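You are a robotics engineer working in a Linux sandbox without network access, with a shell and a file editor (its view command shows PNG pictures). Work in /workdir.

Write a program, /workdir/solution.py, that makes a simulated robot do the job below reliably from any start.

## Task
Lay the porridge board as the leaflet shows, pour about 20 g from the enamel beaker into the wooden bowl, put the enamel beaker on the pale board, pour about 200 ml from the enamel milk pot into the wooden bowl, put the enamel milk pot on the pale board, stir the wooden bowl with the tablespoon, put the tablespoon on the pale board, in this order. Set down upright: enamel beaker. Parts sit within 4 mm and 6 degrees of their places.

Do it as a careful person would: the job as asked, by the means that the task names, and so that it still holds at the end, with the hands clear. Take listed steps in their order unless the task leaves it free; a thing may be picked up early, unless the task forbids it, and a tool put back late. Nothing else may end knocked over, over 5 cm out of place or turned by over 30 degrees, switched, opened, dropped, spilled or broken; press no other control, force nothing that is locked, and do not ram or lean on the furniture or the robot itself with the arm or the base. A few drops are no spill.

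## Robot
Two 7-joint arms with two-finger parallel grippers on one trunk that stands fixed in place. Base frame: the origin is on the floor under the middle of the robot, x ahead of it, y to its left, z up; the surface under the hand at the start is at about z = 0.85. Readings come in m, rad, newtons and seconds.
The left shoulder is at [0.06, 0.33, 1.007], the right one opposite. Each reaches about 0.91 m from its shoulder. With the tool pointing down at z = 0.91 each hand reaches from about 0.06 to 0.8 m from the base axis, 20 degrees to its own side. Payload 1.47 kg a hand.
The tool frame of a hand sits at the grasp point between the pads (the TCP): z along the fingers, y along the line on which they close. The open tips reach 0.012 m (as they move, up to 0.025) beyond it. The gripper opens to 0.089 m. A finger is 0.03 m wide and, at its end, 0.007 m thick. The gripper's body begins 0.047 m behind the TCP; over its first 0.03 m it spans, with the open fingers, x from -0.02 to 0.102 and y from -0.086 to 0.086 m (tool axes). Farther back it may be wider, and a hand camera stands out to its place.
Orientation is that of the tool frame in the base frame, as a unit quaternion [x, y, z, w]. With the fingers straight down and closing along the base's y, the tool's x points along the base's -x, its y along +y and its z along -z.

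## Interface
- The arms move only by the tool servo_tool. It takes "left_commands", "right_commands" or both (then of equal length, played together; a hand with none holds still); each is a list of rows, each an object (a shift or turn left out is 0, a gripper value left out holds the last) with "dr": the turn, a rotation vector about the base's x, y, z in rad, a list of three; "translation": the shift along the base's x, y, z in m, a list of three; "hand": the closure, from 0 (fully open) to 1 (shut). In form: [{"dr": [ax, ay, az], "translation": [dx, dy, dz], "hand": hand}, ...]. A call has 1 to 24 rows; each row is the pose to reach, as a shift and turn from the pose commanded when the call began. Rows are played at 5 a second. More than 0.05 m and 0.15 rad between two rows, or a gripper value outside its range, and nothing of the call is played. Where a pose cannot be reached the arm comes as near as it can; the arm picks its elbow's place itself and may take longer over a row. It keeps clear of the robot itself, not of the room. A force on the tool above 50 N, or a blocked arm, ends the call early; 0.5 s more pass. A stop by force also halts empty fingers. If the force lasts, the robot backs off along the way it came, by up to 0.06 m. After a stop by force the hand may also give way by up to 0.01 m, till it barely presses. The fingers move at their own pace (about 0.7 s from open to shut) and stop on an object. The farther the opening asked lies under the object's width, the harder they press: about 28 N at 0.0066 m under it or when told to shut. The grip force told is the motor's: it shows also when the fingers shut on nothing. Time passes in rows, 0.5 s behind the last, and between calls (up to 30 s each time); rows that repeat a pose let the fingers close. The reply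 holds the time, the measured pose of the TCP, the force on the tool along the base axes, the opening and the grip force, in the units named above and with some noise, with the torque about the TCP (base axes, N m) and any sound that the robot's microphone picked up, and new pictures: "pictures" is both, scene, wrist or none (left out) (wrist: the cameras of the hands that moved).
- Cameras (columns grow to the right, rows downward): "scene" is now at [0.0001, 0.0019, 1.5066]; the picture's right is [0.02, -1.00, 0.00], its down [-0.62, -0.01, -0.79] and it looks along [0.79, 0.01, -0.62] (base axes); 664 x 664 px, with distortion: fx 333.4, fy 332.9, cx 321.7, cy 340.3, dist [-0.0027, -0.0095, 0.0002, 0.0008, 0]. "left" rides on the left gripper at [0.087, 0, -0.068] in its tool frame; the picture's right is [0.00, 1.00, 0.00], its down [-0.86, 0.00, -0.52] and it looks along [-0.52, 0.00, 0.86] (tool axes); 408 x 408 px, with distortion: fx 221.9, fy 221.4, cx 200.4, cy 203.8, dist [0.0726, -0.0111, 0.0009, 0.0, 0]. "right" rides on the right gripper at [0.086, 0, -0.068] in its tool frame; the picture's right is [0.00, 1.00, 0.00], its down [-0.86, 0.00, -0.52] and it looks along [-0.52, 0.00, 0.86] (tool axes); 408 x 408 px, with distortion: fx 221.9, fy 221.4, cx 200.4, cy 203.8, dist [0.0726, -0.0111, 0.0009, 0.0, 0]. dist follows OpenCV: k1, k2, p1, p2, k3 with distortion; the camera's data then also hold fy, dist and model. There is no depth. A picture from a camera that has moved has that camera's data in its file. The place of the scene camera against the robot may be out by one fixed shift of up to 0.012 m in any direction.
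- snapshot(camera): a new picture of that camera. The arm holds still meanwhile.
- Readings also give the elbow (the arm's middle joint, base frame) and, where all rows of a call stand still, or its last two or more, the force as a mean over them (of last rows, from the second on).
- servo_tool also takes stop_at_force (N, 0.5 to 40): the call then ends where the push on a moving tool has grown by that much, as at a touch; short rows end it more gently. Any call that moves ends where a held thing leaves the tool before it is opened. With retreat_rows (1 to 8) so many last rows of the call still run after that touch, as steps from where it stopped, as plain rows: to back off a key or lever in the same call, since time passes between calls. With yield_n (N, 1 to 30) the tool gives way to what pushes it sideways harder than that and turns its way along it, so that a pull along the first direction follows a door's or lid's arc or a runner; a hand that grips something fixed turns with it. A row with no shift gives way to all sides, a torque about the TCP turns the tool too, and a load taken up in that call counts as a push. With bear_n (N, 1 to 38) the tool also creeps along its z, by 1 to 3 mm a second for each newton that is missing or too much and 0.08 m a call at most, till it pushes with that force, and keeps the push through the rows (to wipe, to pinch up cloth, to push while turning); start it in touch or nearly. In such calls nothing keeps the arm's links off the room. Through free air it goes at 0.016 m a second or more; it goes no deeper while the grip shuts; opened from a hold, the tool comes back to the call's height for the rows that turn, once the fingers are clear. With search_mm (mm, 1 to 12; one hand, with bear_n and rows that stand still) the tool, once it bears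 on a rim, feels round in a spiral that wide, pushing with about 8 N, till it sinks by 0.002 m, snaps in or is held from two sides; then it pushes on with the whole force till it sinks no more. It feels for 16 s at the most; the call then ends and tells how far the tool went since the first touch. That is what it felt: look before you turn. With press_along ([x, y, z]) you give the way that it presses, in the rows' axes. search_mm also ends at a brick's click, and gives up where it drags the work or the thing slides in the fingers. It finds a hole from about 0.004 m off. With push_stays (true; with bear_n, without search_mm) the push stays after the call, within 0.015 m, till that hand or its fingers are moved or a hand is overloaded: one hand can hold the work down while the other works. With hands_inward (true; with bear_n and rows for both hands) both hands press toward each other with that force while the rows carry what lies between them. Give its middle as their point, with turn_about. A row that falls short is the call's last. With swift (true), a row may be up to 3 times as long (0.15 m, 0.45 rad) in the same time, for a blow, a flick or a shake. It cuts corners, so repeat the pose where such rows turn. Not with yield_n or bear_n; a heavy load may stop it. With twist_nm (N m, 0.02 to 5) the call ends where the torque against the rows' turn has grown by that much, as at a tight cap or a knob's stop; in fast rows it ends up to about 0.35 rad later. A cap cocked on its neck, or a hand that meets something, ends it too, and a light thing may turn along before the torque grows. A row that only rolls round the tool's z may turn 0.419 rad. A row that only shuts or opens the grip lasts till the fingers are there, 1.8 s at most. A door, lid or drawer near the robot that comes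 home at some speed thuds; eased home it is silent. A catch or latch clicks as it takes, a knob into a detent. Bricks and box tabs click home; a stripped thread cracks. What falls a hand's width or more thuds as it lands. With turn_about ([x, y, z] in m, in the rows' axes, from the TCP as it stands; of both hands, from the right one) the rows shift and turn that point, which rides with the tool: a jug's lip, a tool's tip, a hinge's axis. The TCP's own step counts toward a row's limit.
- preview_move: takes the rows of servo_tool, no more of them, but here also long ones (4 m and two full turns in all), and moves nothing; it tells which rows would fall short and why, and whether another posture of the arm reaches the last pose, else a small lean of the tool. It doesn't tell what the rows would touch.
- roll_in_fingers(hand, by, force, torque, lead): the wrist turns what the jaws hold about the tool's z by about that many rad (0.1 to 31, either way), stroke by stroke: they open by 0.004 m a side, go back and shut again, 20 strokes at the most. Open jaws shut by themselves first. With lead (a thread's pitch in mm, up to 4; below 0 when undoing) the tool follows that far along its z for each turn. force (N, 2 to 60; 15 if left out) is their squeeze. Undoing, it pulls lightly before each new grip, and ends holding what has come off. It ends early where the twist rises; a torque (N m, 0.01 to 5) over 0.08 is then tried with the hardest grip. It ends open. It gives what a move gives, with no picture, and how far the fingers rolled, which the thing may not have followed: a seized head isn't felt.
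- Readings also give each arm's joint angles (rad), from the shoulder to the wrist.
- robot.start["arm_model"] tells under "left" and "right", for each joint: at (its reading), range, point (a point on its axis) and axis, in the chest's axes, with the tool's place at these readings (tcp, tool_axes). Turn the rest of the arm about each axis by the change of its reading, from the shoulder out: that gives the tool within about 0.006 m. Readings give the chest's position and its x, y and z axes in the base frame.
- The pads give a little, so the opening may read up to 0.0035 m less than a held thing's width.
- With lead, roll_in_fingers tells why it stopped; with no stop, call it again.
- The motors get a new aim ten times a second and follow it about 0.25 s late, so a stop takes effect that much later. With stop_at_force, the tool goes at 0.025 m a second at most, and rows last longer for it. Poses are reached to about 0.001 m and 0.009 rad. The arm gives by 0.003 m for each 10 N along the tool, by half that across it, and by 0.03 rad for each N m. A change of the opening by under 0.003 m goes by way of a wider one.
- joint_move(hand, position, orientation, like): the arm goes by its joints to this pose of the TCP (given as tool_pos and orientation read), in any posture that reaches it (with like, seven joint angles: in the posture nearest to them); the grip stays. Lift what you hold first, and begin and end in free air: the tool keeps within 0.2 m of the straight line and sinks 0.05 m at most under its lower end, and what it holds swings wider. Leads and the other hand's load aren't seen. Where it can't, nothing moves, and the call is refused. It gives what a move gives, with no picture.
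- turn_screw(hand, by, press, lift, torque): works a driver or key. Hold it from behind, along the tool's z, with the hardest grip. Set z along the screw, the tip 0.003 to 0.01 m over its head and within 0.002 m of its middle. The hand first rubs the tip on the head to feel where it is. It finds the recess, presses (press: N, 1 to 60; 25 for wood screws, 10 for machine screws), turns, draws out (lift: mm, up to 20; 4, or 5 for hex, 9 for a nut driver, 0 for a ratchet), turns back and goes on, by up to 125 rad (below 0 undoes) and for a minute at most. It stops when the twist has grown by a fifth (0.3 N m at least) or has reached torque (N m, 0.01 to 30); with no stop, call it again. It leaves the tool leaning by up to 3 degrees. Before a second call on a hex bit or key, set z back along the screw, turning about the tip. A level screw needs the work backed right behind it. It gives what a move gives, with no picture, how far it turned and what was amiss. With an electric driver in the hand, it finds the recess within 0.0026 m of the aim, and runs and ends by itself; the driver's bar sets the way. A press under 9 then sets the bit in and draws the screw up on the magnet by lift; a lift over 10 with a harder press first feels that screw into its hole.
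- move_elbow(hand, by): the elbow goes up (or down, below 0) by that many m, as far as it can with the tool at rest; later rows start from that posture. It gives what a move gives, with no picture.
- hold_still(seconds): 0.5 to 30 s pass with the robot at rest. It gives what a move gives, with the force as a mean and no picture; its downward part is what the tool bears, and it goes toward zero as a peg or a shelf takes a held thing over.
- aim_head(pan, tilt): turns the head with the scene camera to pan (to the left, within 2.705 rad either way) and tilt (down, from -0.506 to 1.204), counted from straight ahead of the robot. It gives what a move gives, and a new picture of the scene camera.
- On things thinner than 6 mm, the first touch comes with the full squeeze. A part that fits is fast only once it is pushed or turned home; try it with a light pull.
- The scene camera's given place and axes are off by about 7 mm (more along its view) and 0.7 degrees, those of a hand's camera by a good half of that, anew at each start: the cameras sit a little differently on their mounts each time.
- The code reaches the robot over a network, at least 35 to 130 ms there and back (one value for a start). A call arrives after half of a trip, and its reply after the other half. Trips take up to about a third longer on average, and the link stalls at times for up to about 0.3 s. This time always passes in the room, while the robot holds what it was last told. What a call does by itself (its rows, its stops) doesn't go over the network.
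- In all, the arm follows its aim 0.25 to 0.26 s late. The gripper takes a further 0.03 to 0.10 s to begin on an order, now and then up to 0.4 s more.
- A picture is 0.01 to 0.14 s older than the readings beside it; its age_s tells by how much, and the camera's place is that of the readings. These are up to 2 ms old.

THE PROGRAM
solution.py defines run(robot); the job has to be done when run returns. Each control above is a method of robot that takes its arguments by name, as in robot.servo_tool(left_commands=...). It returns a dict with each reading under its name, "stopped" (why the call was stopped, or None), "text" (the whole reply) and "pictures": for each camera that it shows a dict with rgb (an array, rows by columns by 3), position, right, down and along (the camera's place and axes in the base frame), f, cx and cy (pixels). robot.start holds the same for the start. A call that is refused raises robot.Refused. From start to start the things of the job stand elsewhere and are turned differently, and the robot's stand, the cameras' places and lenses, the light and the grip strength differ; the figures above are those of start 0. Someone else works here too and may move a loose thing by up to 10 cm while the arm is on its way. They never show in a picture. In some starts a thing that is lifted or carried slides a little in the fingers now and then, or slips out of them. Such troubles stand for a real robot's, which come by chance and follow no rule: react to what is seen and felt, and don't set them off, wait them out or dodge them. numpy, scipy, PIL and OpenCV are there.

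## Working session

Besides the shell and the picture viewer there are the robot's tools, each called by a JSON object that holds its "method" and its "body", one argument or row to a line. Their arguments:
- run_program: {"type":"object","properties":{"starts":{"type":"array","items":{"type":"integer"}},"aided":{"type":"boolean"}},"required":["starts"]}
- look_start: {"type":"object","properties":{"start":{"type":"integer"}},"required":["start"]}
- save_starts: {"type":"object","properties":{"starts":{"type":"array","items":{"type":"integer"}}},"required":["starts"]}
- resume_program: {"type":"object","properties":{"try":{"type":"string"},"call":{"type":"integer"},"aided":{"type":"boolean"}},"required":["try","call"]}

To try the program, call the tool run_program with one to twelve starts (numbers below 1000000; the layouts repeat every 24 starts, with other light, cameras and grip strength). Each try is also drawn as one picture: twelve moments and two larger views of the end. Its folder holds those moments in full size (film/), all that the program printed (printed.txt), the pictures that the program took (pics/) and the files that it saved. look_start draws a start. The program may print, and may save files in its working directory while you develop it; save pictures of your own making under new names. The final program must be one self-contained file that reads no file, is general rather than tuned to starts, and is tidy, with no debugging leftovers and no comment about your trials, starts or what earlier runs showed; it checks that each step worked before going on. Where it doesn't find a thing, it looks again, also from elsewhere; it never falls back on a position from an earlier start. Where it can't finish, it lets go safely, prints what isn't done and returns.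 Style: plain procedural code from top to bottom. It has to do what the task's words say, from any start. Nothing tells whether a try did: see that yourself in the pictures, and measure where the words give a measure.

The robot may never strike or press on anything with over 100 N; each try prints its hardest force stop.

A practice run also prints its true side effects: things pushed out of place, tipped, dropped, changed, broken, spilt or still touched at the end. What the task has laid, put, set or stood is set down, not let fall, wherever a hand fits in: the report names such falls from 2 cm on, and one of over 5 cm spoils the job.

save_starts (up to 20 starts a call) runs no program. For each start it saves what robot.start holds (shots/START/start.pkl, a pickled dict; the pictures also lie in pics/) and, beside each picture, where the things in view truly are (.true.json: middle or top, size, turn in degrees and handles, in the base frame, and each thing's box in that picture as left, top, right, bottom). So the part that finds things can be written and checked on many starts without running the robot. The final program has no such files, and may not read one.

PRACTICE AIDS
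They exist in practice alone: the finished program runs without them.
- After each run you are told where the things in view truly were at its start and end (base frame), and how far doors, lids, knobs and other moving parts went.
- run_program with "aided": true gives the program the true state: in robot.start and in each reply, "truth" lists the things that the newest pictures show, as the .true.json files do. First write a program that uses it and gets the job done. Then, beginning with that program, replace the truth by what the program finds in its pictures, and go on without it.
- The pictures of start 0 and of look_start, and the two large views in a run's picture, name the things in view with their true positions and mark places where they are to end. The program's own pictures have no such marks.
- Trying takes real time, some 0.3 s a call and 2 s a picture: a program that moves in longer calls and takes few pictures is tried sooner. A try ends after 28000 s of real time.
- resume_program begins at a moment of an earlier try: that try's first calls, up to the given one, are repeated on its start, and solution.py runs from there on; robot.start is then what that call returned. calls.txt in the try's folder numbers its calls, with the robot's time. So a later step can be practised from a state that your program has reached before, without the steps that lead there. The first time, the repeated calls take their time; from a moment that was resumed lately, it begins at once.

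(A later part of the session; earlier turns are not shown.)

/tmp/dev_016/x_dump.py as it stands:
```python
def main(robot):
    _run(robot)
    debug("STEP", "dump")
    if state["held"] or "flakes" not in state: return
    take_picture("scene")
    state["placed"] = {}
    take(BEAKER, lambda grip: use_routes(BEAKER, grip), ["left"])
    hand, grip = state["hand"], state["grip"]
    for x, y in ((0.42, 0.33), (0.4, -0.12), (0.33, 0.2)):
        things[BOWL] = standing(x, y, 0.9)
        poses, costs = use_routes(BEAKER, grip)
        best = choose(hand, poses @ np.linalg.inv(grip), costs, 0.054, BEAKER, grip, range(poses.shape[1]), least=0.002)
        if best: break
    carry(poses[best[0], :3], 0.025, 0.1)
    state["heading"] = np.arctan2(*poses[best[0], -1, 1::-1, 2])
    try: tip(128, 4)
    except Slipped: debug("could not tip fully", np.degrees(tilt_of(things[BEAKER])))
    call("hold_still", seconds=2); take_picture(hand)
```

```bash
cd /workdir; cat dev/p8_steps.py dev/dbg.py dev/x_dump.py
```

```text
# ---------------------------------------------------------------- putting things in their places


def pale_goals(name):
    """Places on the pale board, cheapest where they leave most room for the other tools."""
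    board = things[PALE] @ turn(0, 0, 0 if things[PALE][0, 1] > 0 else np.pi) @ shift(0, 0, SLAB[PALE][2])
    best = {BEAKER: (0.0, 0.04), POT: (0.1, 0.005), SPOON: (0.05, -0.04)}[name]
    spots = np.array([(x, y) for x in np.arange(-0.13, 0.135, 0.01) for y in np.arange(-0.055, 0.06, 0.01)])
    costs = (10 if name == SPOON else 60) * np.linalg.norm(np.c_[np.abs(spots[:, 0]), spots[:, 1]] - best, axis=1)
    costs += 2.0 * (spots[:, 0] < 0) * (name == POT)
    poses, costs = turned([board @ shift(*spot, 0) for spot in spots], costs, 15 if name == SPOON else 30)
    points = moved(poses, skin(name))
    foot = points[:, skin(name)[:, 2] < 0.01]
    edge = (np.array(SLAB[PALE][:2]) / 2 - np.abs(moved(np.linalg.inv(board), foot)[..., :2])).min((1, 2))
    room = gap_to_tall(points, name).min(1)
    costs = costs + 60 * np.maximum(0.014 - edge, 0) + 60 * np.maximum(0.025 - room, 0)
    order = np.flatnonzero((edge > 0.002) & (room > 0.006))
    order = order[np.argsort(costs[order])]
    order = np.r_[order[:60], order[60:600:7], order[600::37]]
    return poses[order], costs[order]


def goals_of(name):
    """The poses in which a thing may end, and their costs."""
    if name in RECESS:
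        return turned([things[BOARD] @ shift(RECESS[name])], [0.0], 15 if name in JARS else 30)
    return pale_goals(name)


def in_place(name):
    """Whether a thing, as last seen, stands level in its recess or on the pale board."""
    local = np.linalg.inv(things[BOARD if name in RECESS else PALE]) @ things[name]
    if name in RECESS:
        top = moved(local, [WALL[name][-1][1] * UP])[0]
        limit = 0.0037 if name in state["placed"] else 0.003
        return np.linalg.norm(top[:2] - RECESS[name][:2]) < limit and tilt_of(local) < 0.1
    return (np.abs(local[:2, 3]) < np.array(SLAB[PALE][:2]) / 2 - 0.015).all() and tilt_of(local) < 0.1


def inspect(name, hand=None):
    """Look whether a thing is in its place."""
    if name in RECESS:
        things.update(fit({BOARD: things[BOARD]}, locate(name, hand), {BOARD: freedom(BOARD)})[0])
    else:
        search(name, hand)
    debug("in place?", name, in_place(name), (np.linalg.inv(things[BOARD if name in RECESS else PALE]) @ things[name])[:3, 3], versus(name), versus(BOARD))
    return in_place(name)


def put(name):
    """Set a thing, held or not, in its place, until a look shows that it is there."""
    state["placed"].discard(name)
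    for _ in range(6):
        try:
            if state["held"] is None:
                take(name, lambda grip: carrying(name, things[name], goals_of(name), LEVELS[2:]))
            if not set_down(lambda: goals_of(name)):
                set_aside()
            elif inspect(name, state["hand"]):
                state["placed"].add(name)
                return
        except Slipped as trouble:
            recover(trouble)
    raise Trouble(f"the {name} would not come to its place")


def tidy():
    """Put back whatever has left the place where it was put."""
    for hand in HANDS:
        rest(hand)
    keep_track()
    for name in NAMES:
        if name in state["placed"] and not in_place(name) and not inspect(name):
            put(name)


def recover(trouble):
    """Get the hand free after a slip or a blocked move, setting down whatever it still holds."""
    debug("recover", trouble)
    hand, name = state["hand"], state["held"]
    if name is None:
        return
    try:
        if holding() and name in LIP_PATH and tilt_of(things[name]) > 0.6:
            tip(0)
        if holding() and name == SPOON and tilt_of(things[name]) > 0.6:
            carry([raised(name, things[name], LEVELS[1])])
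        check_hold()
        set_aside()
    except Trouble:
        if holding():
            move(hand, [shift(-0.3 * UP) @ tool(hand)], 0.004, stop_at_force=4)
        if holding() and not state["reading"]["stopped"]:
            raise Trouble(f"the {name} can be set down nowhere and stays in the hand")
        release()
        things[name] = upright(name, things[name])
        rest(locate(name, hand)[0]["camera"])


# ---------------------------------------------------------------- work at the bowl

FLAKE_GRAMS = 20.0
MILK_GRAMS = 203.0
# For each tilt of a vessel (degrees), how far its lip is beyond the bowl's middle and above the bowl's foot.
LIP_PATH = {
    BEAKER: ((0, -0.01, 0.17), (60, -0.005, 0.122), (90, 0.004, 0.086), (120, 0.006, 0.086)),
    POT: ((0, -0.03, 0.175), (45, 0.02, 0.145), (70, 0.032, 0.11), (88, 0.037, 0.085)),
}
# Grams that the pot weighs after it has run off at a tilt, and those tilts.
POT_KEEPS = ((270, 294, 332, 430), (86, 82, 77, 60))
# Tilts at which nothing comes out.
HELD_BACK = {BEAKER: 88.0, POT: 45.0}
# Variance (square grams) of a weighing that lasts one second.
WEIGHING_NOISE = 255.0
# Area of the bowl's floor (square millimetres) whose looks change when a gram of flakes lands.
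FLAKE_AREA = 850.0


def pouring(name, grip, headings, tilts):
    """Poses (headings x tilts) of a vessel that tips into the bowl toward each heading."""
    tool_axes = np.linalg.inv(grip)
    toward = -tool_axes[:2, 3] if name == POT else tool_axes[:2, 2]
    lip = turn(0, 0, np.arctan2(toward[1], toward[0])) @ shift(WALL[name][-1][0], 0, WALL[name][-1][1])
    angles, aheads, heights = np.transpose(LIP_PATH[name])
    tipped = [shift(np.interp(tilt, angles, aheads), 0, np.interp(tilt, angles, heights)) @ turn(0, np.radians(tilt), 0)
              for tilt in tilts]
    poses = tipped @ np.linalg.inv(lip)
    poses[:, 2, 3] += np.maximum(0.107 - moved(poses @ tool_axes, [CAMERA])[:, 0, 2], 0)
    return np.array([standing(*things[BOWL][:3, 3], heading) for heading in headings])[:, None] @ poses


def stirring(headings, slopes):
    """Poses of the spoon above the bowl and with its tip near the bowl's floor, for each slope and heading."""
    poses = np.array([standing(*things[BOWL][:3, 3], heading) @ shift(0.004, 0, 0.0135) @ turn(0, slope, 0) @ shift(-0.099, 0, -0.014)
                      for slope in slopes for heading in headings])
    return np.stack([shift(0.075 * UP) @ poses, poses, *(shift(step) @ poses for step in ring(0.024, 0, 4))], 1)


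def use_routes(name, grip, levels):
    """Ways of a tool from where it is, at one of the levels, to its work at the bowl; and their costs."""
    headings = degrees(range(0, 360, 15))
    if name == SPOON:
        work, costs = stirring(headings, degrees(70, 62, 52)), np.repeat((0, 0.2, 0.6), len(headings))
    else:
        work, costs = pouring(name, grip, headings, [point[0] for point in LIP_PATH[name]]), 0
    ways, costs = carrying(name, things[name], (work[:, 0], costs), levels)
    return np.concatenate([ways, np.tile(work[:, 1:], (len(levels), 1, 1, 1))], 1), costs


def bring_to_bowl(name):
    """Take a tool and hold it over the bowl; return the poses that are planned for its work."""
    take(name, lambda grip: use_routes(name, grip, LEVELS[2:]), ["left"])
    keep_track()
    for _ in range(4):
        hand, grip = state["hand"], state["grip"]
        poses, costs = use_routes(name, grip, LEVELS)
        best = choose(hand, poses @ np.linalg.inv(grip), costs, float(read(hand, "width")), name, grip,
                      range(poses.shape[1]), travel=[1], least=0.002)
        if not best or not in_place(BOWL):
            break
        carry(poses[best[0], :3], 0.025, 0.1)
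        check_hold()
        if not keep_track() and state["grip"] is grip:
            state["heading"] = np.arctan2(*poses[best[0], -1, 1::-1, 2])
            return poses[best[0], 2:]
    raise Slipped(f"the {name} cannot be used as it is held")


def use(name):
    """Do a tool's work at the bowl, taking the tool afresh if it slips."""
    for _ in range(4):
        tidy()
        try:
            poses = bring_to_bowl(name)
            if name == SPOON:
                stir(*poses[:2])
            else:
                pour_flakes() if name == BEAKER else pour_milk()
            return
        except Slipped as trouble:
            recover(trouble)
    raise Trouble(f"the {name} could not be used")


def tip(tilt, shakes=0):
    """Tip the held vessel over the bowl from its present tilt to this one (degrees), then shake it lengthwise."""
    name = state["held"]
    now = np.degrees(tilt_of(things[name]))
    stride = 1.3 if name == POT and tilt > HELD_BACK[POT] else 6.5
    poses = pouring(name, state["grip"], [state["heading"]], np.linspace(now, tilt, 2 + int(abs(tilt - now) / stride))[1:])[0]
    strokes = [poses[-1] @ shift(0, 0, stroke) for stroke in [-0.016, 0.016] * shakes + [0, 0] * bool(shakes)]
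    carry([*poses, *strokes], 0.04)
    if not holding():
        raise Slipped(f"the {name} is not in the fingers")


def floor_pattern():
    """The fine pattern of the bowl's floor from above, a pixel to the millimetre, and where it is in view."""
    picture = take_picture(state["hand"])
    grid = np.dstack([*np.mgrid[-50:51, -50:51] / 1000, np.full((101, 101), 0.012)])
    spots = np.float32(pixels(lens(picture) @ things[BOWL], grid))
    shown = np.float32(cv2.remap(picture["inside"], spots, None, cv2.INTER_NEAREST))
    logs = np.log(np.maximum(cv2.remap(picture["rgb"], spots, None, cv2.INTER_LINEAR), 0) + 8) * shown[..., None]
    level = cv2.GaussianBlur(logs, (0, 0), 6) / (cv2.GaussianBlur(shown, (0, 0), 6)[..., None] + 1e-6)
    return logs - level, (cv2.erode(shown, np.ones((3, 3))) > 0) & (np.linalg.norm(grid[..., :2], axis=2) < 0.047)


def landed(before, after):
    """Roughly how many grams of flakes have landed between two patterns of the bowl's floor."""
    near, shown = np.ones((3, 3)), before[1] & after[1]
    change = np.maximum(after[0] - cv2.dilate(before[0], near), cv2.erode(before[0], near) - after[0]).max(2)
    share = cv2.morphologyEx(np.uint8((change > 0.08) & shown), cv2.MORPH_OPEN, np.ones((2, 2))).sum() / (shown.sum() + 100)
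    return -np.log(1 - share) * np.pi * 47 ** 2 / FLAKE_AREA


def pour_flakes():
    """Shake the flakes out in small lots.

    The camera tells roughly how much each lot was, and long weighings at the wrist correct the sum: a Kalman filter
    keeps the beaker's first weight, the grams poured and the true grams for each gram seen.
    """
    hand, tilt = state["hand"], 99.0
    tip(HELD_BACK[BEAKER])
    if "flakes" in state:
        state["flakes"][1][1, 1] += 4
    else:
        state["flakes"] = np.array([weigh(hand, 720), 0.0, 1.0]), np.diag([WEIGHING_NOISE / 720, 0.0, 0.03])
        debug("beaker weighs", state["flakes"][0][0])
    values, spread = state["flakes"]
    pattern = floor_pattern()
    for _ in range(300):
        lack = FLAKE_GRAMS - values[1]
        if np.sqrt(spread[1, 1]) > max(0.95, lack / 2.5):
            scale = np.array([1.0, -1.0, 0.0])
            gain = spread @ scale / (scale @ spread @ scale + WEIGHING_NOISE / 30)
            grams = weigh(hand, 30)
            values += gain * (grams - scale @ values)
            spread -= np.outer(gain, scale @ spread)
            debug("   weighed %.1f" % grams, values, np.sqrt(np.diag(spread)))
        elif lack < 0.5 or tilt > 135:
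            break
        else:
            tip(tilt, 2)
            tip(HELD_BACK[BEAKER])
            before, pattern = pattern, floor_pattern()
            seen = landed(before, pattern)
            step = np.array([[1, 0, 0], [0, 1, seen], [0, 0, 1]])
            values[:] = step @ values
            spread[:] = step @ spread @ step.T + np.diag([0, 0.002 + 0.05 * seen + 0.05 * seen ** 2, 0.0005 * seen])
            wanted = np.clip(lack / 5, 0.3, 1.2)
            debug("   lot at %.1f seen %.2f" % (tilt, seen), values, np.sqrt(np.diag(spread)))
            tilt += 0.6 * (seen < 0.4 * wanted) - 0.7 * (seen > 1.3 * wanted)
    debug("flakes poured", values, np.sqrt(np.diag(spread)))
    tip(0)
    if abs(values[1] - FLAKE_GRAMS) > 4:
        raise Trouble(f"{values[1]:.0f} g came out of the {BEAKER}")
    check_hold()


def pour_milk():
    """Pour nearly all that is asked in one go, then top up, weighing the pot in between."""
    hand = state["hand"]
    tip(HELD_BACK[POT])
    if "full pot" not in state:
        state["full pot"] = weigh(hand, 90)
    full = state["full pot"]
    tilt = np.interp(full - MILK_GRAMS, *POT_KEEPS)
    for _ in range(10):
        tip(tilt)
        call("hold_still", seconds=1.0)
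        tip(HELD_BACK[POT])
        lack = MILK_GRAMS - (full - weigh(hand, 45))
        debug("milk at %.1f full %.1f lack %.1f" % (tilt, full, lack))
        if lack < 7:
            break
        tilt += min(lack / 7, 8)
    tip(0)
    if abs(lack) > 25:
        raise Trouble(f"{MILK_GRAMS - lack:.0f} g came out of the {POT}")
    check_hold()


def stir(above, low):
    """Dip the spoon to just over the bowl's floor, lead it round and round, and let it drip off."""
    hand, height = state["hand"], 0.0
    carry([shift(0.025 * UP) @ low], 0.015)
    if not move(hand, [low @ np.linalg.inv(state["grip"])], 0.004, stop_at_force=2.5):
        height = (tool(hand) @ state["grip"])[2, 3] - low[2, 3] + 0.005
    debug("dipped", height, versus(SPOON))
    circle = [shift(step) @ low for step in ring(0.024, height, 12)]
    for _ in range(4):
        carry(circle * 2)
        check_hold()
    carry([shift(height * UP) @ low, above], 0.012)
    call("hold_still", seconds=4)
    check_hold()


# ---------------------------------------------------------------- the job

STEPS = [(f"lay the {name} on the {BOARD}", put, name) for name in RECESS] + [
    (f"pour 20 g from the {BEAKER}", use, BEAKER), (f"put the {BEAKER} on the {PALE}", put, BEAKER),
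    (f"pour 200 ml from the {POT}", use, POT), (f"put the {POT} on the {PALE}", put, POT),
    (f"stir the {BOWL}", use, SPOON), (f"put the {SPOON} on the {PALE}", put, SPOON)]


def run(robot):
    state.update(robot=robot, reading=robot.start, arms=robot.start["arm_model"], chest=shift(robot.start["chest position"]),
                 errors={camera: np.zeros(6) for camera in (*HANDS, "scene")}, hand="left", held=None, placed=set(), heading=0.0,
                 surroundings=[], failed=[])
    open_steps = [text for text, _, _ in STEPS] + ["check that everything is still in its place"]
    try:
        survey()
        debug_all()
        for _, step, name in STEPS:
            debug("STEP", open_steps[0])
            step(name)
            open_steps.pop(0)
        inspect(BOWL)
        tidy()
        open_steps.pop(0)
    except (Trouble, robot.Refused) as trouble:
        print(f"Stopped: {trouble}.")
        try:
            recover(trouble)
        except (Trouble, robot.Refused) as further:
            print(f"While letting go: {further}.")
    for hand in HANDS:
        if state["held"] is None or hand != state["hand"]:
            rest(hand)
    for text in open_steps:
        print(f"Not done: {text}.")
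import pickle, time, sys, copy, traceback
np.set_printoptions(precision=4, suppress=True, linewidth=170)
PICS = []; T0 = time.time(); CALLS = [0]; TAG = [""]; SAVES = {}; LOG = []; TRUTH = {}
def debug(*a):
    if a and a[0] == "STEP": TAG[0] = a[1]; checkpoint()
    print("[%d %.0f|%.0f]" % (CALLS[0], state["reading"].get("time", 0), time.time() - T0), *a)
def checkpoint():
    SAVES[CALLS[0]] = copy.deepcopy(({k: v for k, v in state.items() if k not in ("robot", "reading")}, dict(things)))
def true_pose(t):
    n = t["name"]; yaw = np.radians(t["yaw"])
    if n == PALE: return standing(*t.get("top", t.get("centre"))[:2], TABLE, yaw)
    c = np.array(t["centre"]); T = standing(c[0], c[1], c[2] - t["size"][2] / 2, yaw)
    return T @ shift(-0.02, 0, 0) if n == POT else T
_call = call
def call(control, **arguments):
    CALLS[0] += 1
    r = _call(control, **arguments)
    LOG.append((CALLS[0], control, {k: v for k, v in r.items() if k not in ("pictures", "text", "truth", "arm_model")}))
    if r.get("stopped"): debug("   stopped:", control, r["stopped"])
    return r
def take_picture(camera):
    CALLS[0] += 1
    r = state["robot"].snapshot(camera=camera)
    if not PICS: print(list(r.keys()))
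    raw = r["pictures"][camera]
    p = dict(raw); p.update(cam=camera, tag="%d %s" % (CALLS[0], sys._getframe(1).f_code.co_name), call=CALLS[0], truth=r.get("truth"), tool={h: tool(h) for h in HANDS},
        width={h: float(read(h, "width")) for h in HANDS}, joints={h: read(h, "joint angles") for h in HANDS}, time=state["reading"]["time"],
        things=dict(things), errors=dict(state["errors"]), held=state["held"], hand=state["hand"], grip=state.get("grip"), surroundings=state["surroundings"])
    p["rgb"] = cv2.imencode(".png", raw["rgb"])[1]
    PICS.append(p); checkpoint()
    for t in p["truth"] or ():
        if t["name"] in NAMES and "centre" in t: TRUTH[t["name"]] = t
    debug("   picture", len(PICS) - 1, camera, p["tag"])
    return develop(raw, camera)
def versus(name, pose=None):
    if name not in TRUTH: return ""
    t = TRUTH[name]; pose = things[name] if pose is None else pose
    c = moved(pose, [{POT: (0.02, 0, 0.05), SPOON: (0, 0, 0.0095), BOARD: (0, 0, 0.008), PALE: (0, 0, 0.0055)}.get(name, (0, 0, t["size"][2] / 2))])[0]
    return "| err mm %s yaw %.0f/%.0f tilt %.1f/%.0f" % (np.round(1000 * (c - t["centre"]), 1), np.degrees(yaw_of(pose)), t["yaw"], np.degrees(tilt_of(pose)), t["tilt"])
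def debug_all():
    for n in things: debug("   ", n, things[n][:3, 3], versus(n))
def debug_hold(name, pose, old, fitted, score, picture):
    was = pose @ old
    debug("hold", name, "score %.2f" % score, "width %.4f" % read(state["hand"], "width"), "moved mm", np.round(1000 * (middle(name, fitted) - middle(name, was)), 1),
          "deg", np.round(np.degrees(turn_between(was, fitted)), 1), versus(name, fitted))
def setup(robot):
    arms = robot.start.get("arm_model") or pickle.load(open("/workdir/shots/0/start.pkl", "rb"))["arm_model"]
    state.update(robot=robot, reading=robot.start, arms=arms, chest=shift(robot.start["chest position"]))
def restore(robot, run, number):
    saves = pickle.load(open(f"/workdir/runs/{run}/saves.pkl", "rb"))
    s, t = saves[max(k for k in saves if k <= number)]
    state.update(s); things.clear(); things.update(t); state.update(robot=robot, reading=robot.start); CALLS[0] = number
def dump():
    pickle.dump((LOG, PICS), open("log.pkl", "wb")); pickle.dump(SAVES, open("saves.pkl", "wb"))
SIGNS = []
def debug_signs(signs): SIGNS[:] = signs
_run = run
def main(robot): _run(robot)
def run(robot):
    try: main(robot)
    except Exception: traceback.print_exc(file=sys.stdout)
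    finally: dump(); print("wall", time.time() - T0, "cpu", time.process_time())

def debug_fit(*a): pass
def dump_bowl():
    debug("STEP", "dump")
    look("left", things[BOWL][:3, 3], 0.2)
    take(BOWL, lambda grip: carrying(BOWL, things[BOWL], goals_of(BOWL), LEVELS[2:]))
    hand, grip = state["hand"], state["grip"]
    start = raised(BOWL, things[BOWL], 1.0)
    ways, costs = [], []
    for x, y in ((0.27, 0.5), (0.3, 0.42), (0.27, -0.5)):
        for yaw in degrees(range(-90, 91, 30)):
            for az in degrees(range(0, 360, 30)):
                spin = turn(0, 0, yaw_of(start) + yaw)
                ways.append([start] + [shift(x, y, 1.04) @ turn(np.array([np.cos(az), np.sin(az), 0]) * a) @ spin for a in degrees(0, 45, 90, 125)])
                costs.append(abs(yaw) / 3 + (y < 0.45))
    ways = np.array(ways)
    best = choose(hand, ways @ np.linalg.inv(grip), costs, 0.007, BOWL, grip, range(5), least=0.002)
    if best:
        way = ways[best[0]]
        carry(way)
        carry([shift(0, 0, s) @ way[-1] for s in [0.018, -0.018] * 6 + [0, 0, 0]], 0.04)
        take_picture(hand)
        carry(way[-2::-1])
    else: debug("NO DUMP")
    check_hold()
_put = put
def put(name):
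    _put(name)
    if name == BEAKER and "dumped" not in state:
        state["dumped"] = True
        try: dump_bowl()
        except Slipped as trouble: recover(trouble)
        _put(BOWL)
def main(robot):
    _run(robot)
    look("left", things[BOWL][:3, 3], 0.3)
STEPS[:] = [(t, {"put": put, "use": use}[f.__name__], n) for t, f, n in STEPS]
```

```bash
cd /workdir; cat dev/p4_see.py
```

```text
# ---------------------------------------------------------------- how things look

# Range of log(red / green), log(green / blue) and log brightness of each colour, counted from the table's.
COLOURS = {
    "brown": ((0.23, 0.12, -1.4), (0.36, 0.28, -0.45)),
    "pale": ((0.055, 0.13, -0.7), (0.13, 0.22, 0.5)),
    "orange": ((0.33, 0.3, -2.5), (0.95, 0.95, -0.2)),
    "red": ((0.6, -0.35, -2.0), (2.5, 0.05, 0.1)),
    "ochre": ((0.22, 0.35, -0.85), (0.36, 0.62, 0.3)),
    "filling": ((0.2, -0.25, -2.2), (1.8, 0.45, -0.45)),
    "cream": ((0.03, 0.05, -1.0), (0.2, 0.15, 1.0)),
    "white": ((-0.02, -0.02, -0.45), (0.05, 0.07, 1.0)),
    "black": ((-0.2, -0.2, -4.0), (0.25, 0.15, -1.0)),
}
SOFT = np.array([0.04, 0.04, 0.2])
LAYERS = [*COLOURS, "light", "least light", "warmth", "least warmth", "busy"]
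DIRECTIONS = 6
CAMERA_DOUBT = (0.008, 0.008, 0.012, 0.015, 0.015, 0.015)
# Borders that run round a thing: radius, height, whether on its top (else on its wall), and whether it gets
# lighter (1) or darker (-1) outward or upward there, or either (0).
JAR_SEAMS = ((0.0225, 0.052, True, 0), (0.0226, 0.0432, False, 1), (0.024, 0.0325, False, -1), (0.024, 0.013, False, 1))
SEAMS = {
    BEAKER: ((0.0283, 0.0845, True, 1), (0.0255, 0.084, True, -1)),
    POT: ((0.055, 0.0985, True, 1),),
    RASPBERRY: JAR_SEAMS,
    HAZELNUT: JAR_SEAMS,
}
# The spoon's handle from its end to its neck, as (x, half width, height).
HANDLE = ((-0.099, 0.002, 0.004), (-0.094, 0.008, 0.004), (-0.082, 0.01, 0.004), (-0.05, 0.0068, 0.009),
          (-0.02, 0.004, 0.015), (0.01, 0.003, 0.0185), (0.028, 0.003, 0.015))


def slab_ring(name, z):
    length, width, _, radius = SLAB[name]
    points = ring(radius, z, 32) @ turn(0, 0, np.pi / 32)[:3, :3]
    return points + np.sign(points) * (length / 2 - radius, width / 2 - radius, 0)


def shapes_of(name):
    """Convex shapes whose silhouettes show as edges; the main one first."""
    if name == BOARD:
        discs = [ring(0.017, 0.0005, 24) + RECESS[jar] for jar in JARS]
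        return [np.r_[slab_ring(name, 0), slab_ring(name, SLAB[name][2])], *discs]
    if name == PALE:
        return [slab_ring(name, SLAB[name][2])]
    if name == SPOON:
        handle = [(x, side * y, z) for x, y, z in HANDLE for side in (-1, 1)]
        return [ring(1, 1, 24) * (0.034, 0.02, 0.014) + (0.065, 0, 0), np.array(handle)]
    return [np.concatenate([ring(*level) for level in WALL[name]])]


def patch(colour, weight, tops=(), sides=()):
    """Points of one colour and their normals: level points, and rings (radius, height) on a wall."""
    walls = [ring(radius, z, 16) for radius, z in sides]
    normals = [np.tile(UP * np.sign(top[0, 2] - 1e-4), (len(top), 1)) for top in tops] + [ring(1, 0, 16)] * len(walls)
    return colour, weight, np.concatenate([*tops, *walls]), np.concatenate(normals)


def patches_of(name):
    """The thing's coloured patches; the one that sets it off from its surroundings first."""
    if name in SLAB:
        length, width, height, _ = SLAB[name]
        border = np.array([(x * (length / 2 - 0.01), y * (width / 2 - 0.01), height) for x in np.linspace(-1, 1, 9)
                           for y in np.linspace(-1, 1, 5) if max(abs(x), abs(y)) == 1])
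        if name == PALE:
            return [patch("pale", 1.5, [border, border * (0.5, 0.4, 1)])]
        discs = [patch(colour, 0.5, [ring(0.009, 0, 6) + RECESS[jar]]) for jar, colour in zip(JARS, ("red", "ochre"))]
        return [patch("brown", 1.5, [border]), *discs]
    if name == BOWL:
        return [patch("orange", 2, [ring(0.071, 0.061, 20)], [(0.07, 0.04), (-0.068, 0.046)])]
    if name == POT:
        return [patch("black", 1.5, [ring(0.05, 0.094, 20)]), patch("red", 0.5, sides=[(0.051, 0.03), (0.051, 0.07)])]
    if name == BEAKER:
        return [patch("white", 0.5, sides=[(0.024, 0.03), (0.026, 0.065)])]
    if name in JARS:
        return [patch("red" if name == RASPBERRY else "ochre", 1.5, [ring(0.017, 0.052, 10), ring(0.008, 0.052, 3)],
                      [(0.0225, 0.047)]),
                patch("cream", 1, sides=[(0.024, 0.0175), (0.024, 0.028)]),
                patch("filling", 0.5, [ring(0.014, 0, 6)], [(0.024, 0.007)])]
    return []


def streaks_of(name):
    """Lines with less light or warmth than what lies on both sides: their points, and the steps to the sides."""
    if name == BEAKER:
        return [("warmth", 2, ring(0.0265, 0.0845, 20), ring(0.005, 0, 20))]
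    if name == SPOON:
        x, half, z = np.transpose(HANDLE)
        along = np.linspace(-0.09, 0.02, 12)
        spine, across = np.c_[along, 0 * along, np.interp(along, x, z)], np.outer(np.interp(along, x, half) + 0.01, (0, 1, 0))
        hollow = ring(1, 1, 10) * (0.024, 0.012, 0.012) + (0.065, 0, 0)
        return [("light", 0.7, spine, across), ("light", 0.7, hollow, np.tile((0, 0.04, 0), (10, 1)))]
    return []


SHAPES = {name: shapes_of(name) for name in NAMES}
PATCHES = {name: patches_of(name) for name in NAMES}
STREAKS = {name: streaks_of(name) for name in NAMES}


# ---------------------------------------------------------------- pictures


def take_picture(camera):
    raw = state["robot"].snapshot(camera=camera)["pictures"][camera]
    return develop(raw, camera)


def develop(raw, camera):
    """The picture undistorted, with its camera's data, where the arms were, and how well each pixel matches
    each colour and each direction of edge."""
    matrix = np.array([[raw["f"], 0, raw["cx"]], [0, raw.get("fy", raw["f"]), raw["cy"]], [0, 0, 1]])
    size = raw["rgb"].shape[1::-1]
    lookup = cv2.initUndistortRectifyMap(matrix, np.array(raw.get("dist", np.zeros(5))), None, matrix, size, cv2.CV_32FC1)
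    rgb = cv2.GaussianBlur(cv2.remap(raw["rgb"].astype(np.float32), *lookup, cv2.INTER_CUBIC), (0, 0), 0.7)
    inside = cv2.erode(cv2.remap(np.ones(size[::-1], np.uint8), *lookup, cv2.INTER_NEAREST), np.ones((7, 7)),
                       borderValue=0)
    pose = shift(raw["position"])
    pose[:3, :3] = Rotation.from_matrix(np.c_[raw["right"], raw["down"], raw["along"]]).as_matrix()

    logs = np.log(np.maximum(rgb, 0) + 8)
    tones = cv2.transform(logs, np.array([[1, -1, 0], [0, 1, -1], [1 / 3, 1 / 3, 1 / 3]]))
    samples = tones[::4, ::4].reshape(-1, 3)
    samples = samples[samples[:, 2] >= min(np.log(60), np.median(samples[:, 2]))]
    grey = np.zeros(3)
    for spread in (0.12, 0.08, 0.05, 0.05):
        weights = np.exp(-0.5 * ((samples[:, :2] - grey[:2]) ** 2).sum(1) / spread ** 2) + 1e-9
        grey = weights @ samples / weights.sum()
    tones = ((tones - grey) / SOFT).astype(np.float32)
    layers = []
    for low, high in COLOURS.values():
        excess = tones - np.clip(tones, np.float32(low / SOFT), np.float32(high / SOFT))
        layers.append(np.exp(-0.5 * cv2.transform(excess * excess, np.ones((1, 3)))))
    across, down = cv2.Sobel(logs, -1, 1, 0, scale=1 / 8), cv2.Sobel(logs, -1, 0, 1, scale=1 / 8)
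    xx, xy, yy = (cv2.transform(a * b, np.ones((1, 3)) / 3) for a, b in ((across, across), (across, down), (down, down)))
    for layer in ((logs[..., 0] - 2) / 3.6, (logs[..., 0] - logs[..., 2] + 0.4) / 0.9):
        layers += [layer, cv2.erode(layer, np.ones((3, 3)))]
    layers.append(np.sqrt(xx + yy) / 0.05 - 0.3)
    for angle in np.arange(DIRECTIONS) * np.pi / DIRECTIONS:
        c, s = float(np.cos(2 * angle)), float(np.sin(2 * angle))
        strength = np.sqrt(np.maximum((xx - yy) * c + 2 * xy * s - 0.3 * (xx + yy), 0))
        layers.append(cv2.GaussianBlur(cv2.dilate(np.minimum(strength / 0.05, 1), np.ones((2, 2))), (0, 0), 0.8))
    return {"camera": camera, "pose": pose, "matrix": matrix, "rgb": rgb, "inside": inside,
            "grain": np.dstack([xx - yy, 2 * xy]) / (xx + yy + 0.001)[..., None],
            "layers": np.array([np.uint8(255 * np.clip(layer, 0, 1)) for layer in layers]),
            "arms": [part for hand in HANDS for part in arm_parts(hand, hand != camera)]}


def nudge(change):
    return shift(change[:3]) @ turn(change[3:])


def eye(picture, error=None):
    """Pose of the picture's camera, with its mounting error put right."""
    return picture["pose"] @ nudge(state["errors"][picture["camera"]] if error is None else error)


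def lens(picture, error=None):
    return picture["matrix"] @ np.linalg.inv(eye(picture, error))[:3]


def pixels(view, points):
    seen = points @ view[:, :3].T + view[:, 3]
    return seen[..., :2] / np.maximum(seen[..., 2:], 0.01)


def outline(view, shape, gap, most=400):
    """Points on a convex shape's silhouette, evenly spaced in the picture, and their outward normals there."""
    flat = pixels(view, shape)
    first = cv2.convexHull(flat.astype(np.float32), returnPoints=False).ravel()
    second = np.append(first[1:], first[0])
    sides = flat[second] - flat[first]
    lengths = np.hypot(*sides.T) + 1e-9
    ends = np.cumsum(lengths)
    way = np.linspace(0, ends[-1], int(np.clip(ends[-1] / gap, 4, most)), endpoint=False)
    side = np.searchsorted(ends, way, "right")
    rest = ((ends[side] - way) / lengths[side])[:, None]
    return shape[first[side]] * rest + shape[second[side]] * (1 - rest), (sides / lengths[:, None])[side, ::-1] * (1, -1)


def faces(view, points, normals):
    """Which of the points on a surface with these normals face the camera."""
    sight = np.linalg.solve(view[:, :3], -view[:, 3]) - points
    return (sight * normals).sum(1) > 0.2 * np.linalg.norm(sight, axis=1)


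def seams(view, name, count):
    """For each seam, its points that face the camera, their normals in the picture, and its change of light."""
    found = []
    for radius, z, on_top, change in SEAMS.get(name, ()):
        points, outward = ring(radius, z, count), ring(1, 0, count)
        facing, across = (UP, outward) if on_top else (outward, UP)
        shown = faces(view, points, facing)
        spots = pixels(view, points)
        normals = (pixels(view, points + 1e-4 * np.cross(UP, outward)) - spots)[:, ::-1] * (1, -1)
        normals *= np.sign(((pixels(view, points + 1e-4 * across) - spots) * normals).sum(1, keepdims=True))
        if shown.sum() >= 3:
            found.append((points[shown], (normals / (np.linalg.norm(normals, axis=1, keepdims=True) + 1e-9))[shown], change))
    return found


def contours(view, name):
    """Points on a thing's silhouettes and seams, their normals in the picture, and their changes of light."""
    traces = [(*outline(view, shape, 4, 400 if name in SLAB else 80), 0) for shape in SHAPES[name]] + seams(view, name, 48)
    points, normals = (np.concatenate([trace[k] for trace in traces]) for k in (0, 1))
    return points, normals, np.concatenate([np.full(len(trace[0]), trace[2]) for trace in traces])


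def grain_at(picture, spots):
    """Direction of the edges at n x m spots, as vectors of twice the angle whose length tells their strength."""
    spots = np.float32(spots)
    return cv2.remap(picture["grain"], spots[..., 0], spots[..., 1], cv2.INTER_LINEAR)


def paint_out(mask, view, points):
    if (points @ view[2, :3] + view[2, 3]).max() > 0.03:
        hull = cv2.convexHull(np.int32(np.clip(pixels(view, points), -4000, 4000)))
        cv2.fillConvexPoly(mask, hull, 0)
        cv2.polylines(mask, [hull], True, 0, 5)


def open_view(picture, name, pose=None):
    """Mask of the pixels in which neither an arm nor another thing hides the named thing at this pose."""
    mask, view, place = picture["inside"].copy(), lens(picture), eye(picture)[:3, 3]
    for part in picture["arms"]:
        paint_out(mask, view, part)
    for each, its_pose in things.items():
        if each != name and each not in SLAB:
            shapes = [moved(its_pose, shape) for shape in SHAPES[each]]
            nearer = pose is None or name in SLAB or (
                np.linalg.norm(shapes[0].mean(0) - place) < np.linalg.norm(middle(name, pose) - place))
            for shape in shapes if nearer else ():
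                paint_out(mask, view, shape)
        elif name == SPOON and each in SLAB:
            edge = moved(its_pose, slab_ring(each, 0.004))
            for side in zip(edge, np.roll(edge, 1, 0)):
                paint_out(mask, view, np.r_[side, np.add(side, 0.012 * UP)])
    return mask


def arm_parts(hand, whole):
    """Convex parts of an arm as it stands: those that its own camera sees, or all of them."""
    def section(x, near, far, z):
        return [(front * x, y, z) for front in (-1, 1) for y in (near, far)]

    tip, half = tip_reach(read(hand, "width")), read(hand, "width") / 2
    pad = section(0.015, half, half + 0.007, tip) + section(0.016, half, half + 0.015, tip - 0.04)
    link = section(0.018, half, half + 0.033, tip - 0.04) + section(0.019, 0.005, 0.07, -0.075)
    parts = [np.array(part) * (1, side, 1) for part in (pad, link) for side in (-1, 1)]
    parts.append(section(0.046, -0.07, 0.07, -0.083) + section(0.04, -0.07, 0.07, -0.095))
    if not whole:
        return [moved(tool(hand), part) for part in parts]
    parts.append(np.r_[ring(0.06, -0.08, 8), ring(0.065, -0.3, 8)])
    parts.append(np.r_[ring(0.03, -0.045, 6), ring(0.03, -0.11, 6)] + (0.08, 0, 0))
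    joints = chain(hand, read(hand, "joint angles")[None])[1][0]
    ball = np.r_[ring(0.055, -0.055, 6), ring(0.08, 0, 6), ring(0.055, 0.055, 6)]
    return [moved(tool(hand), part) for part in parts] + [np.r_[ball + joints[k], ball + joints[k + 2]] for k in (1, 3)]


def middle(name, pose):
    return pose[:3, 3] + pose[:3, 2] * (WALL[name][-1][1] / 2 if name in WALL else 0.008)


def gather(image, spots):
    """Flat indices of an image's pixels; pixels beyond it go to its border."""
    spots = np.clip(np.rint(spots).astype(int), 0, np.array(image.shape[:-3:-1]) - 1)
    return spots[..., 1] * image.shape[-1] + spots[..., 0]


def likeness(name, pose, picture, mask, slides=np.zeros((1, 3))):
    """How much the picture looks like the thing at pose, slid by each of slides, and the share of it in view."""
    view, centre = lens(picture), middle(name, pose)
    zoom = picture["matrix"][0, 0] / np.linalg.norm(eye(picture)[:3, 3] - pose[:3, 3])
    offsets = (pixels(view, centre + slides) - pixels(view, centre))[:, None]
    view = view @ pose

    def sample(layer, spots):
        index = gather(mask, spots + offsets)
        layer = LAYERS.index(layer) if isinstance(layer, str) else layer
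        return picture["layers"].ravel()[index + layer * mask.size] / np.float32(255), mask.ravel()[index]

    signs = []
    traces = [(*outline(view, shape, 3, 28), 0) for shape in SHAPES[name]] + seams(view, name, 20)
    margin = max(3.0, (0.008 if name in WALL else 0.014) * zoom)
    for number, (points, normals, change) in enumerate(traces):
        spots = pixels(view, points)
        direction = np.rint(np.arctan2(normals[:, 1], normals[:, 0]) / np.pi * DIRECTIONS).astype(int) % DIRECTIONS
        match, free = sample(len(LAYERS) + direction, spots)
        if change and name in JARS:
            match = np.clip(25 * change * (sample("light", spots + 1.3 * normals)[0] - sample("light", spots - 1.3 * normals)[0]), 0, 1)
        signs.append((match, free, 1.0 if number == 0 or name == SPOON else 0.3))
        if name == SPOON or (number == 0 and name != BEAKER):
            match, free = sample("busy" if name == SPOON else PATCHES[name][0][0], spots + margin * normals)
            signs.append((1 - match, free, 1.0))
    for colour, weight, points, facing in PATCHES[name]:
        shown = faces(view, points, facing)
        if shown.sum() >= 3:
            signs.append((*sample(colour, pixels(view, points[shown])), weight))
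    for layer, weight, points, across in STREAKS[name]:
        spots = pixels(view, points)
        steps = pixels(view, points + across) - spots
        steps *= np.maximum(1, 2.5 / (np.linalg.norm(steps, axis=1, keepdims=True) + 1e-6))
        sides = np.minimum(sample(layer, spots + steps)[0], sample(layer, spots - steps)[0])
        least, free = sample("least " + layer, spots)
        signs.append((np.clip((sides - least) * 40 - 0.35, 0, 1), free, weight))
    debug_signs(signs)
    weights = sum(weight for _, _, weight in signs)
    total = sum(weight * np.log(0.04 + 0.96 * np.where(free, match, 0.4).mean(1)) for match, free, weight in signs)
    return np.exp(total / weights), sum(weight * free.mean(1) for _, free, weight in signs) / weights


def edges_near(picture, mask, spots, normals, changes, reach):
    """The strongest edge of the right kind across each spot, whether there is one, and whether the spot is in view."""
    steps = np.arange(-int(2 * reach) - 2, int(2 * reach) + 3) / 2
    profile = 0
    for aside in (-1.2, 0, 1.2):
        line = np.float32((spots + aside * normals[:, ::-1] * (-1, 1))[:, None] + normals[:, None] * steps[:, None])
        profile = profile + cv2.remap(picture["rgb"], line[..., 0], line[..., 1], cv2.INTER_CUBIC) / 3
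    rise, steps = profile[:, 2:] - profile[:, :-2], steps[1:-1]
    slope = np.linalg.norm(rise, axis=2) * (rise.sum(2) * changes[:, None] >= 0)
    free = mask.ravel()[gather(mask, spots[:, None] + normals[:, None] * steps[1:-1, None])] > 0
    peaks = (slope[:, 1:-1] >= slope[:, :-2]) & (slope[:, 1:-1] >= slope[:, 2:]) & (slope[:, 1:-1] > 4) & free
    best = np.argmax(peaks * slope[:, 1:-1] * np.exp(-0.5 * (steps[1:-1] / reach) ** 2), 1) + 1
    before, top, after = (slope[np.arange(len(best)), best + k] for k in (-1, 0, 1))
    distance = steps[best] + 0.25 * (before - after) / np.minimum(before - 2 * top + after, -1e-6)
    shown = free[:, free.shape[1] // 2]
    return spots + normals * distance[:, None], shown & peaks.any(1), shown


def fit(poses, pictures, freedom, reaches=(0.004, 0.003, 0.002), cameras=(), pivots=()):
    """Poses (a dict by name) that lay the things' outlines on the pictures' edges; mends the named cameras too.

    freedom gives how far each pose may plausibly change along and about the axes of its pivot (the thing's
    middle unless given), and reaches how far each round looks for edges. Also returns the share of the
    outlines in view that lies on an edge.
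    """
    names = list(poses)
    scale = np.concatenate([freedom[name] for name in names] + [CAMERA_DOUBT] * len(cameras))
    values = np.concatenate([np.zeros(6 * len(names))] + [state["errors"][camera] for camera in cameras])
    pivots = {name: shift(middle(name, np.eye(4))) for name in names} | dict(pivots)

    def placed(name, change):
        return poses[name] @ pivots[name] @ nudge(change) @ np.linalg.inv(pivots[name])

    def view_of(picture, name, own):
        return lens(picture, own[6:] if len(own) > 6 else None) @ placed(name, own[:6])

    sights = []
    for picture in pictures:
        for number, name in enumerate(names):
            blocks = [number] + [len(names) + k for k, camera in enumerate(cameras) if camera == picture["camera"]]
            sights.append((picture, name, open_view(picture, name, poses[name]), (6 * np.c_[blocks] + range(6)).ravel()))
    for reach in reaches:
        gaps, slopes, in_view = [np.zeros(0)], [np.zeros((0, len(values)))], 0
        for picture, name, mask, columns in sights:
            view = view_of(picture, name, values[columns])
            depth = view[2] @ np.append(middle(name, np.eye(4)), 1)
            if depth < 0.03:
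                continue
            points, normals, changes = contours(view, name)
            spots, zoom = pixels(view, points), picture["matrix"][0, 0] / depth
            found, good, free = edges_near(picture, mask, spots, normals, changes, np.clip(reach * zoom, 1.5, 10 if cameras else 25))
            in_view += free.sum()
            across = normals[good] / np.hypot(0.9, 0.0006 * zoom)
            slope = np.zeros((good.sum(), len(values)))
            for column, change in zip(columns, np.diag(1e-3 * scale[columns])):
                changed = pixels(view_of(picture, name, values[columns] + change), points[good])
                slope[:, column] = 1e3 * ((changed - spots[good]) * across).sum(1)
            gaps.append(((spots - found)[good] * across).sum(1))
            slopes.append(slope)
        gaps, slopes, step = np.concatenate(gaps), np.concatenate(slopes), np.zeros(len(values))
        for _ in range(12):
            weighted = slopes.T / (1 + ((gaps + slopes @ step) / max(0.4, 100 * reach)) ** 2)
            step = -np.linalg.solve(weighted @ slopes + np.eye(len(values)), weighted @ gaps + values / scale)
        values = values + step * scale
    state["errors"].update(zip(cameras, values.reshape(-1, 6)[len(names):]))
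    agreed = (np.abs(gaps + slopes @ step) < 0.8).sum() / max(in_view, 25)
    return {name: placed(name, change) for name, change in zip(names, values.reshape(-1, 6))}, agreed
```

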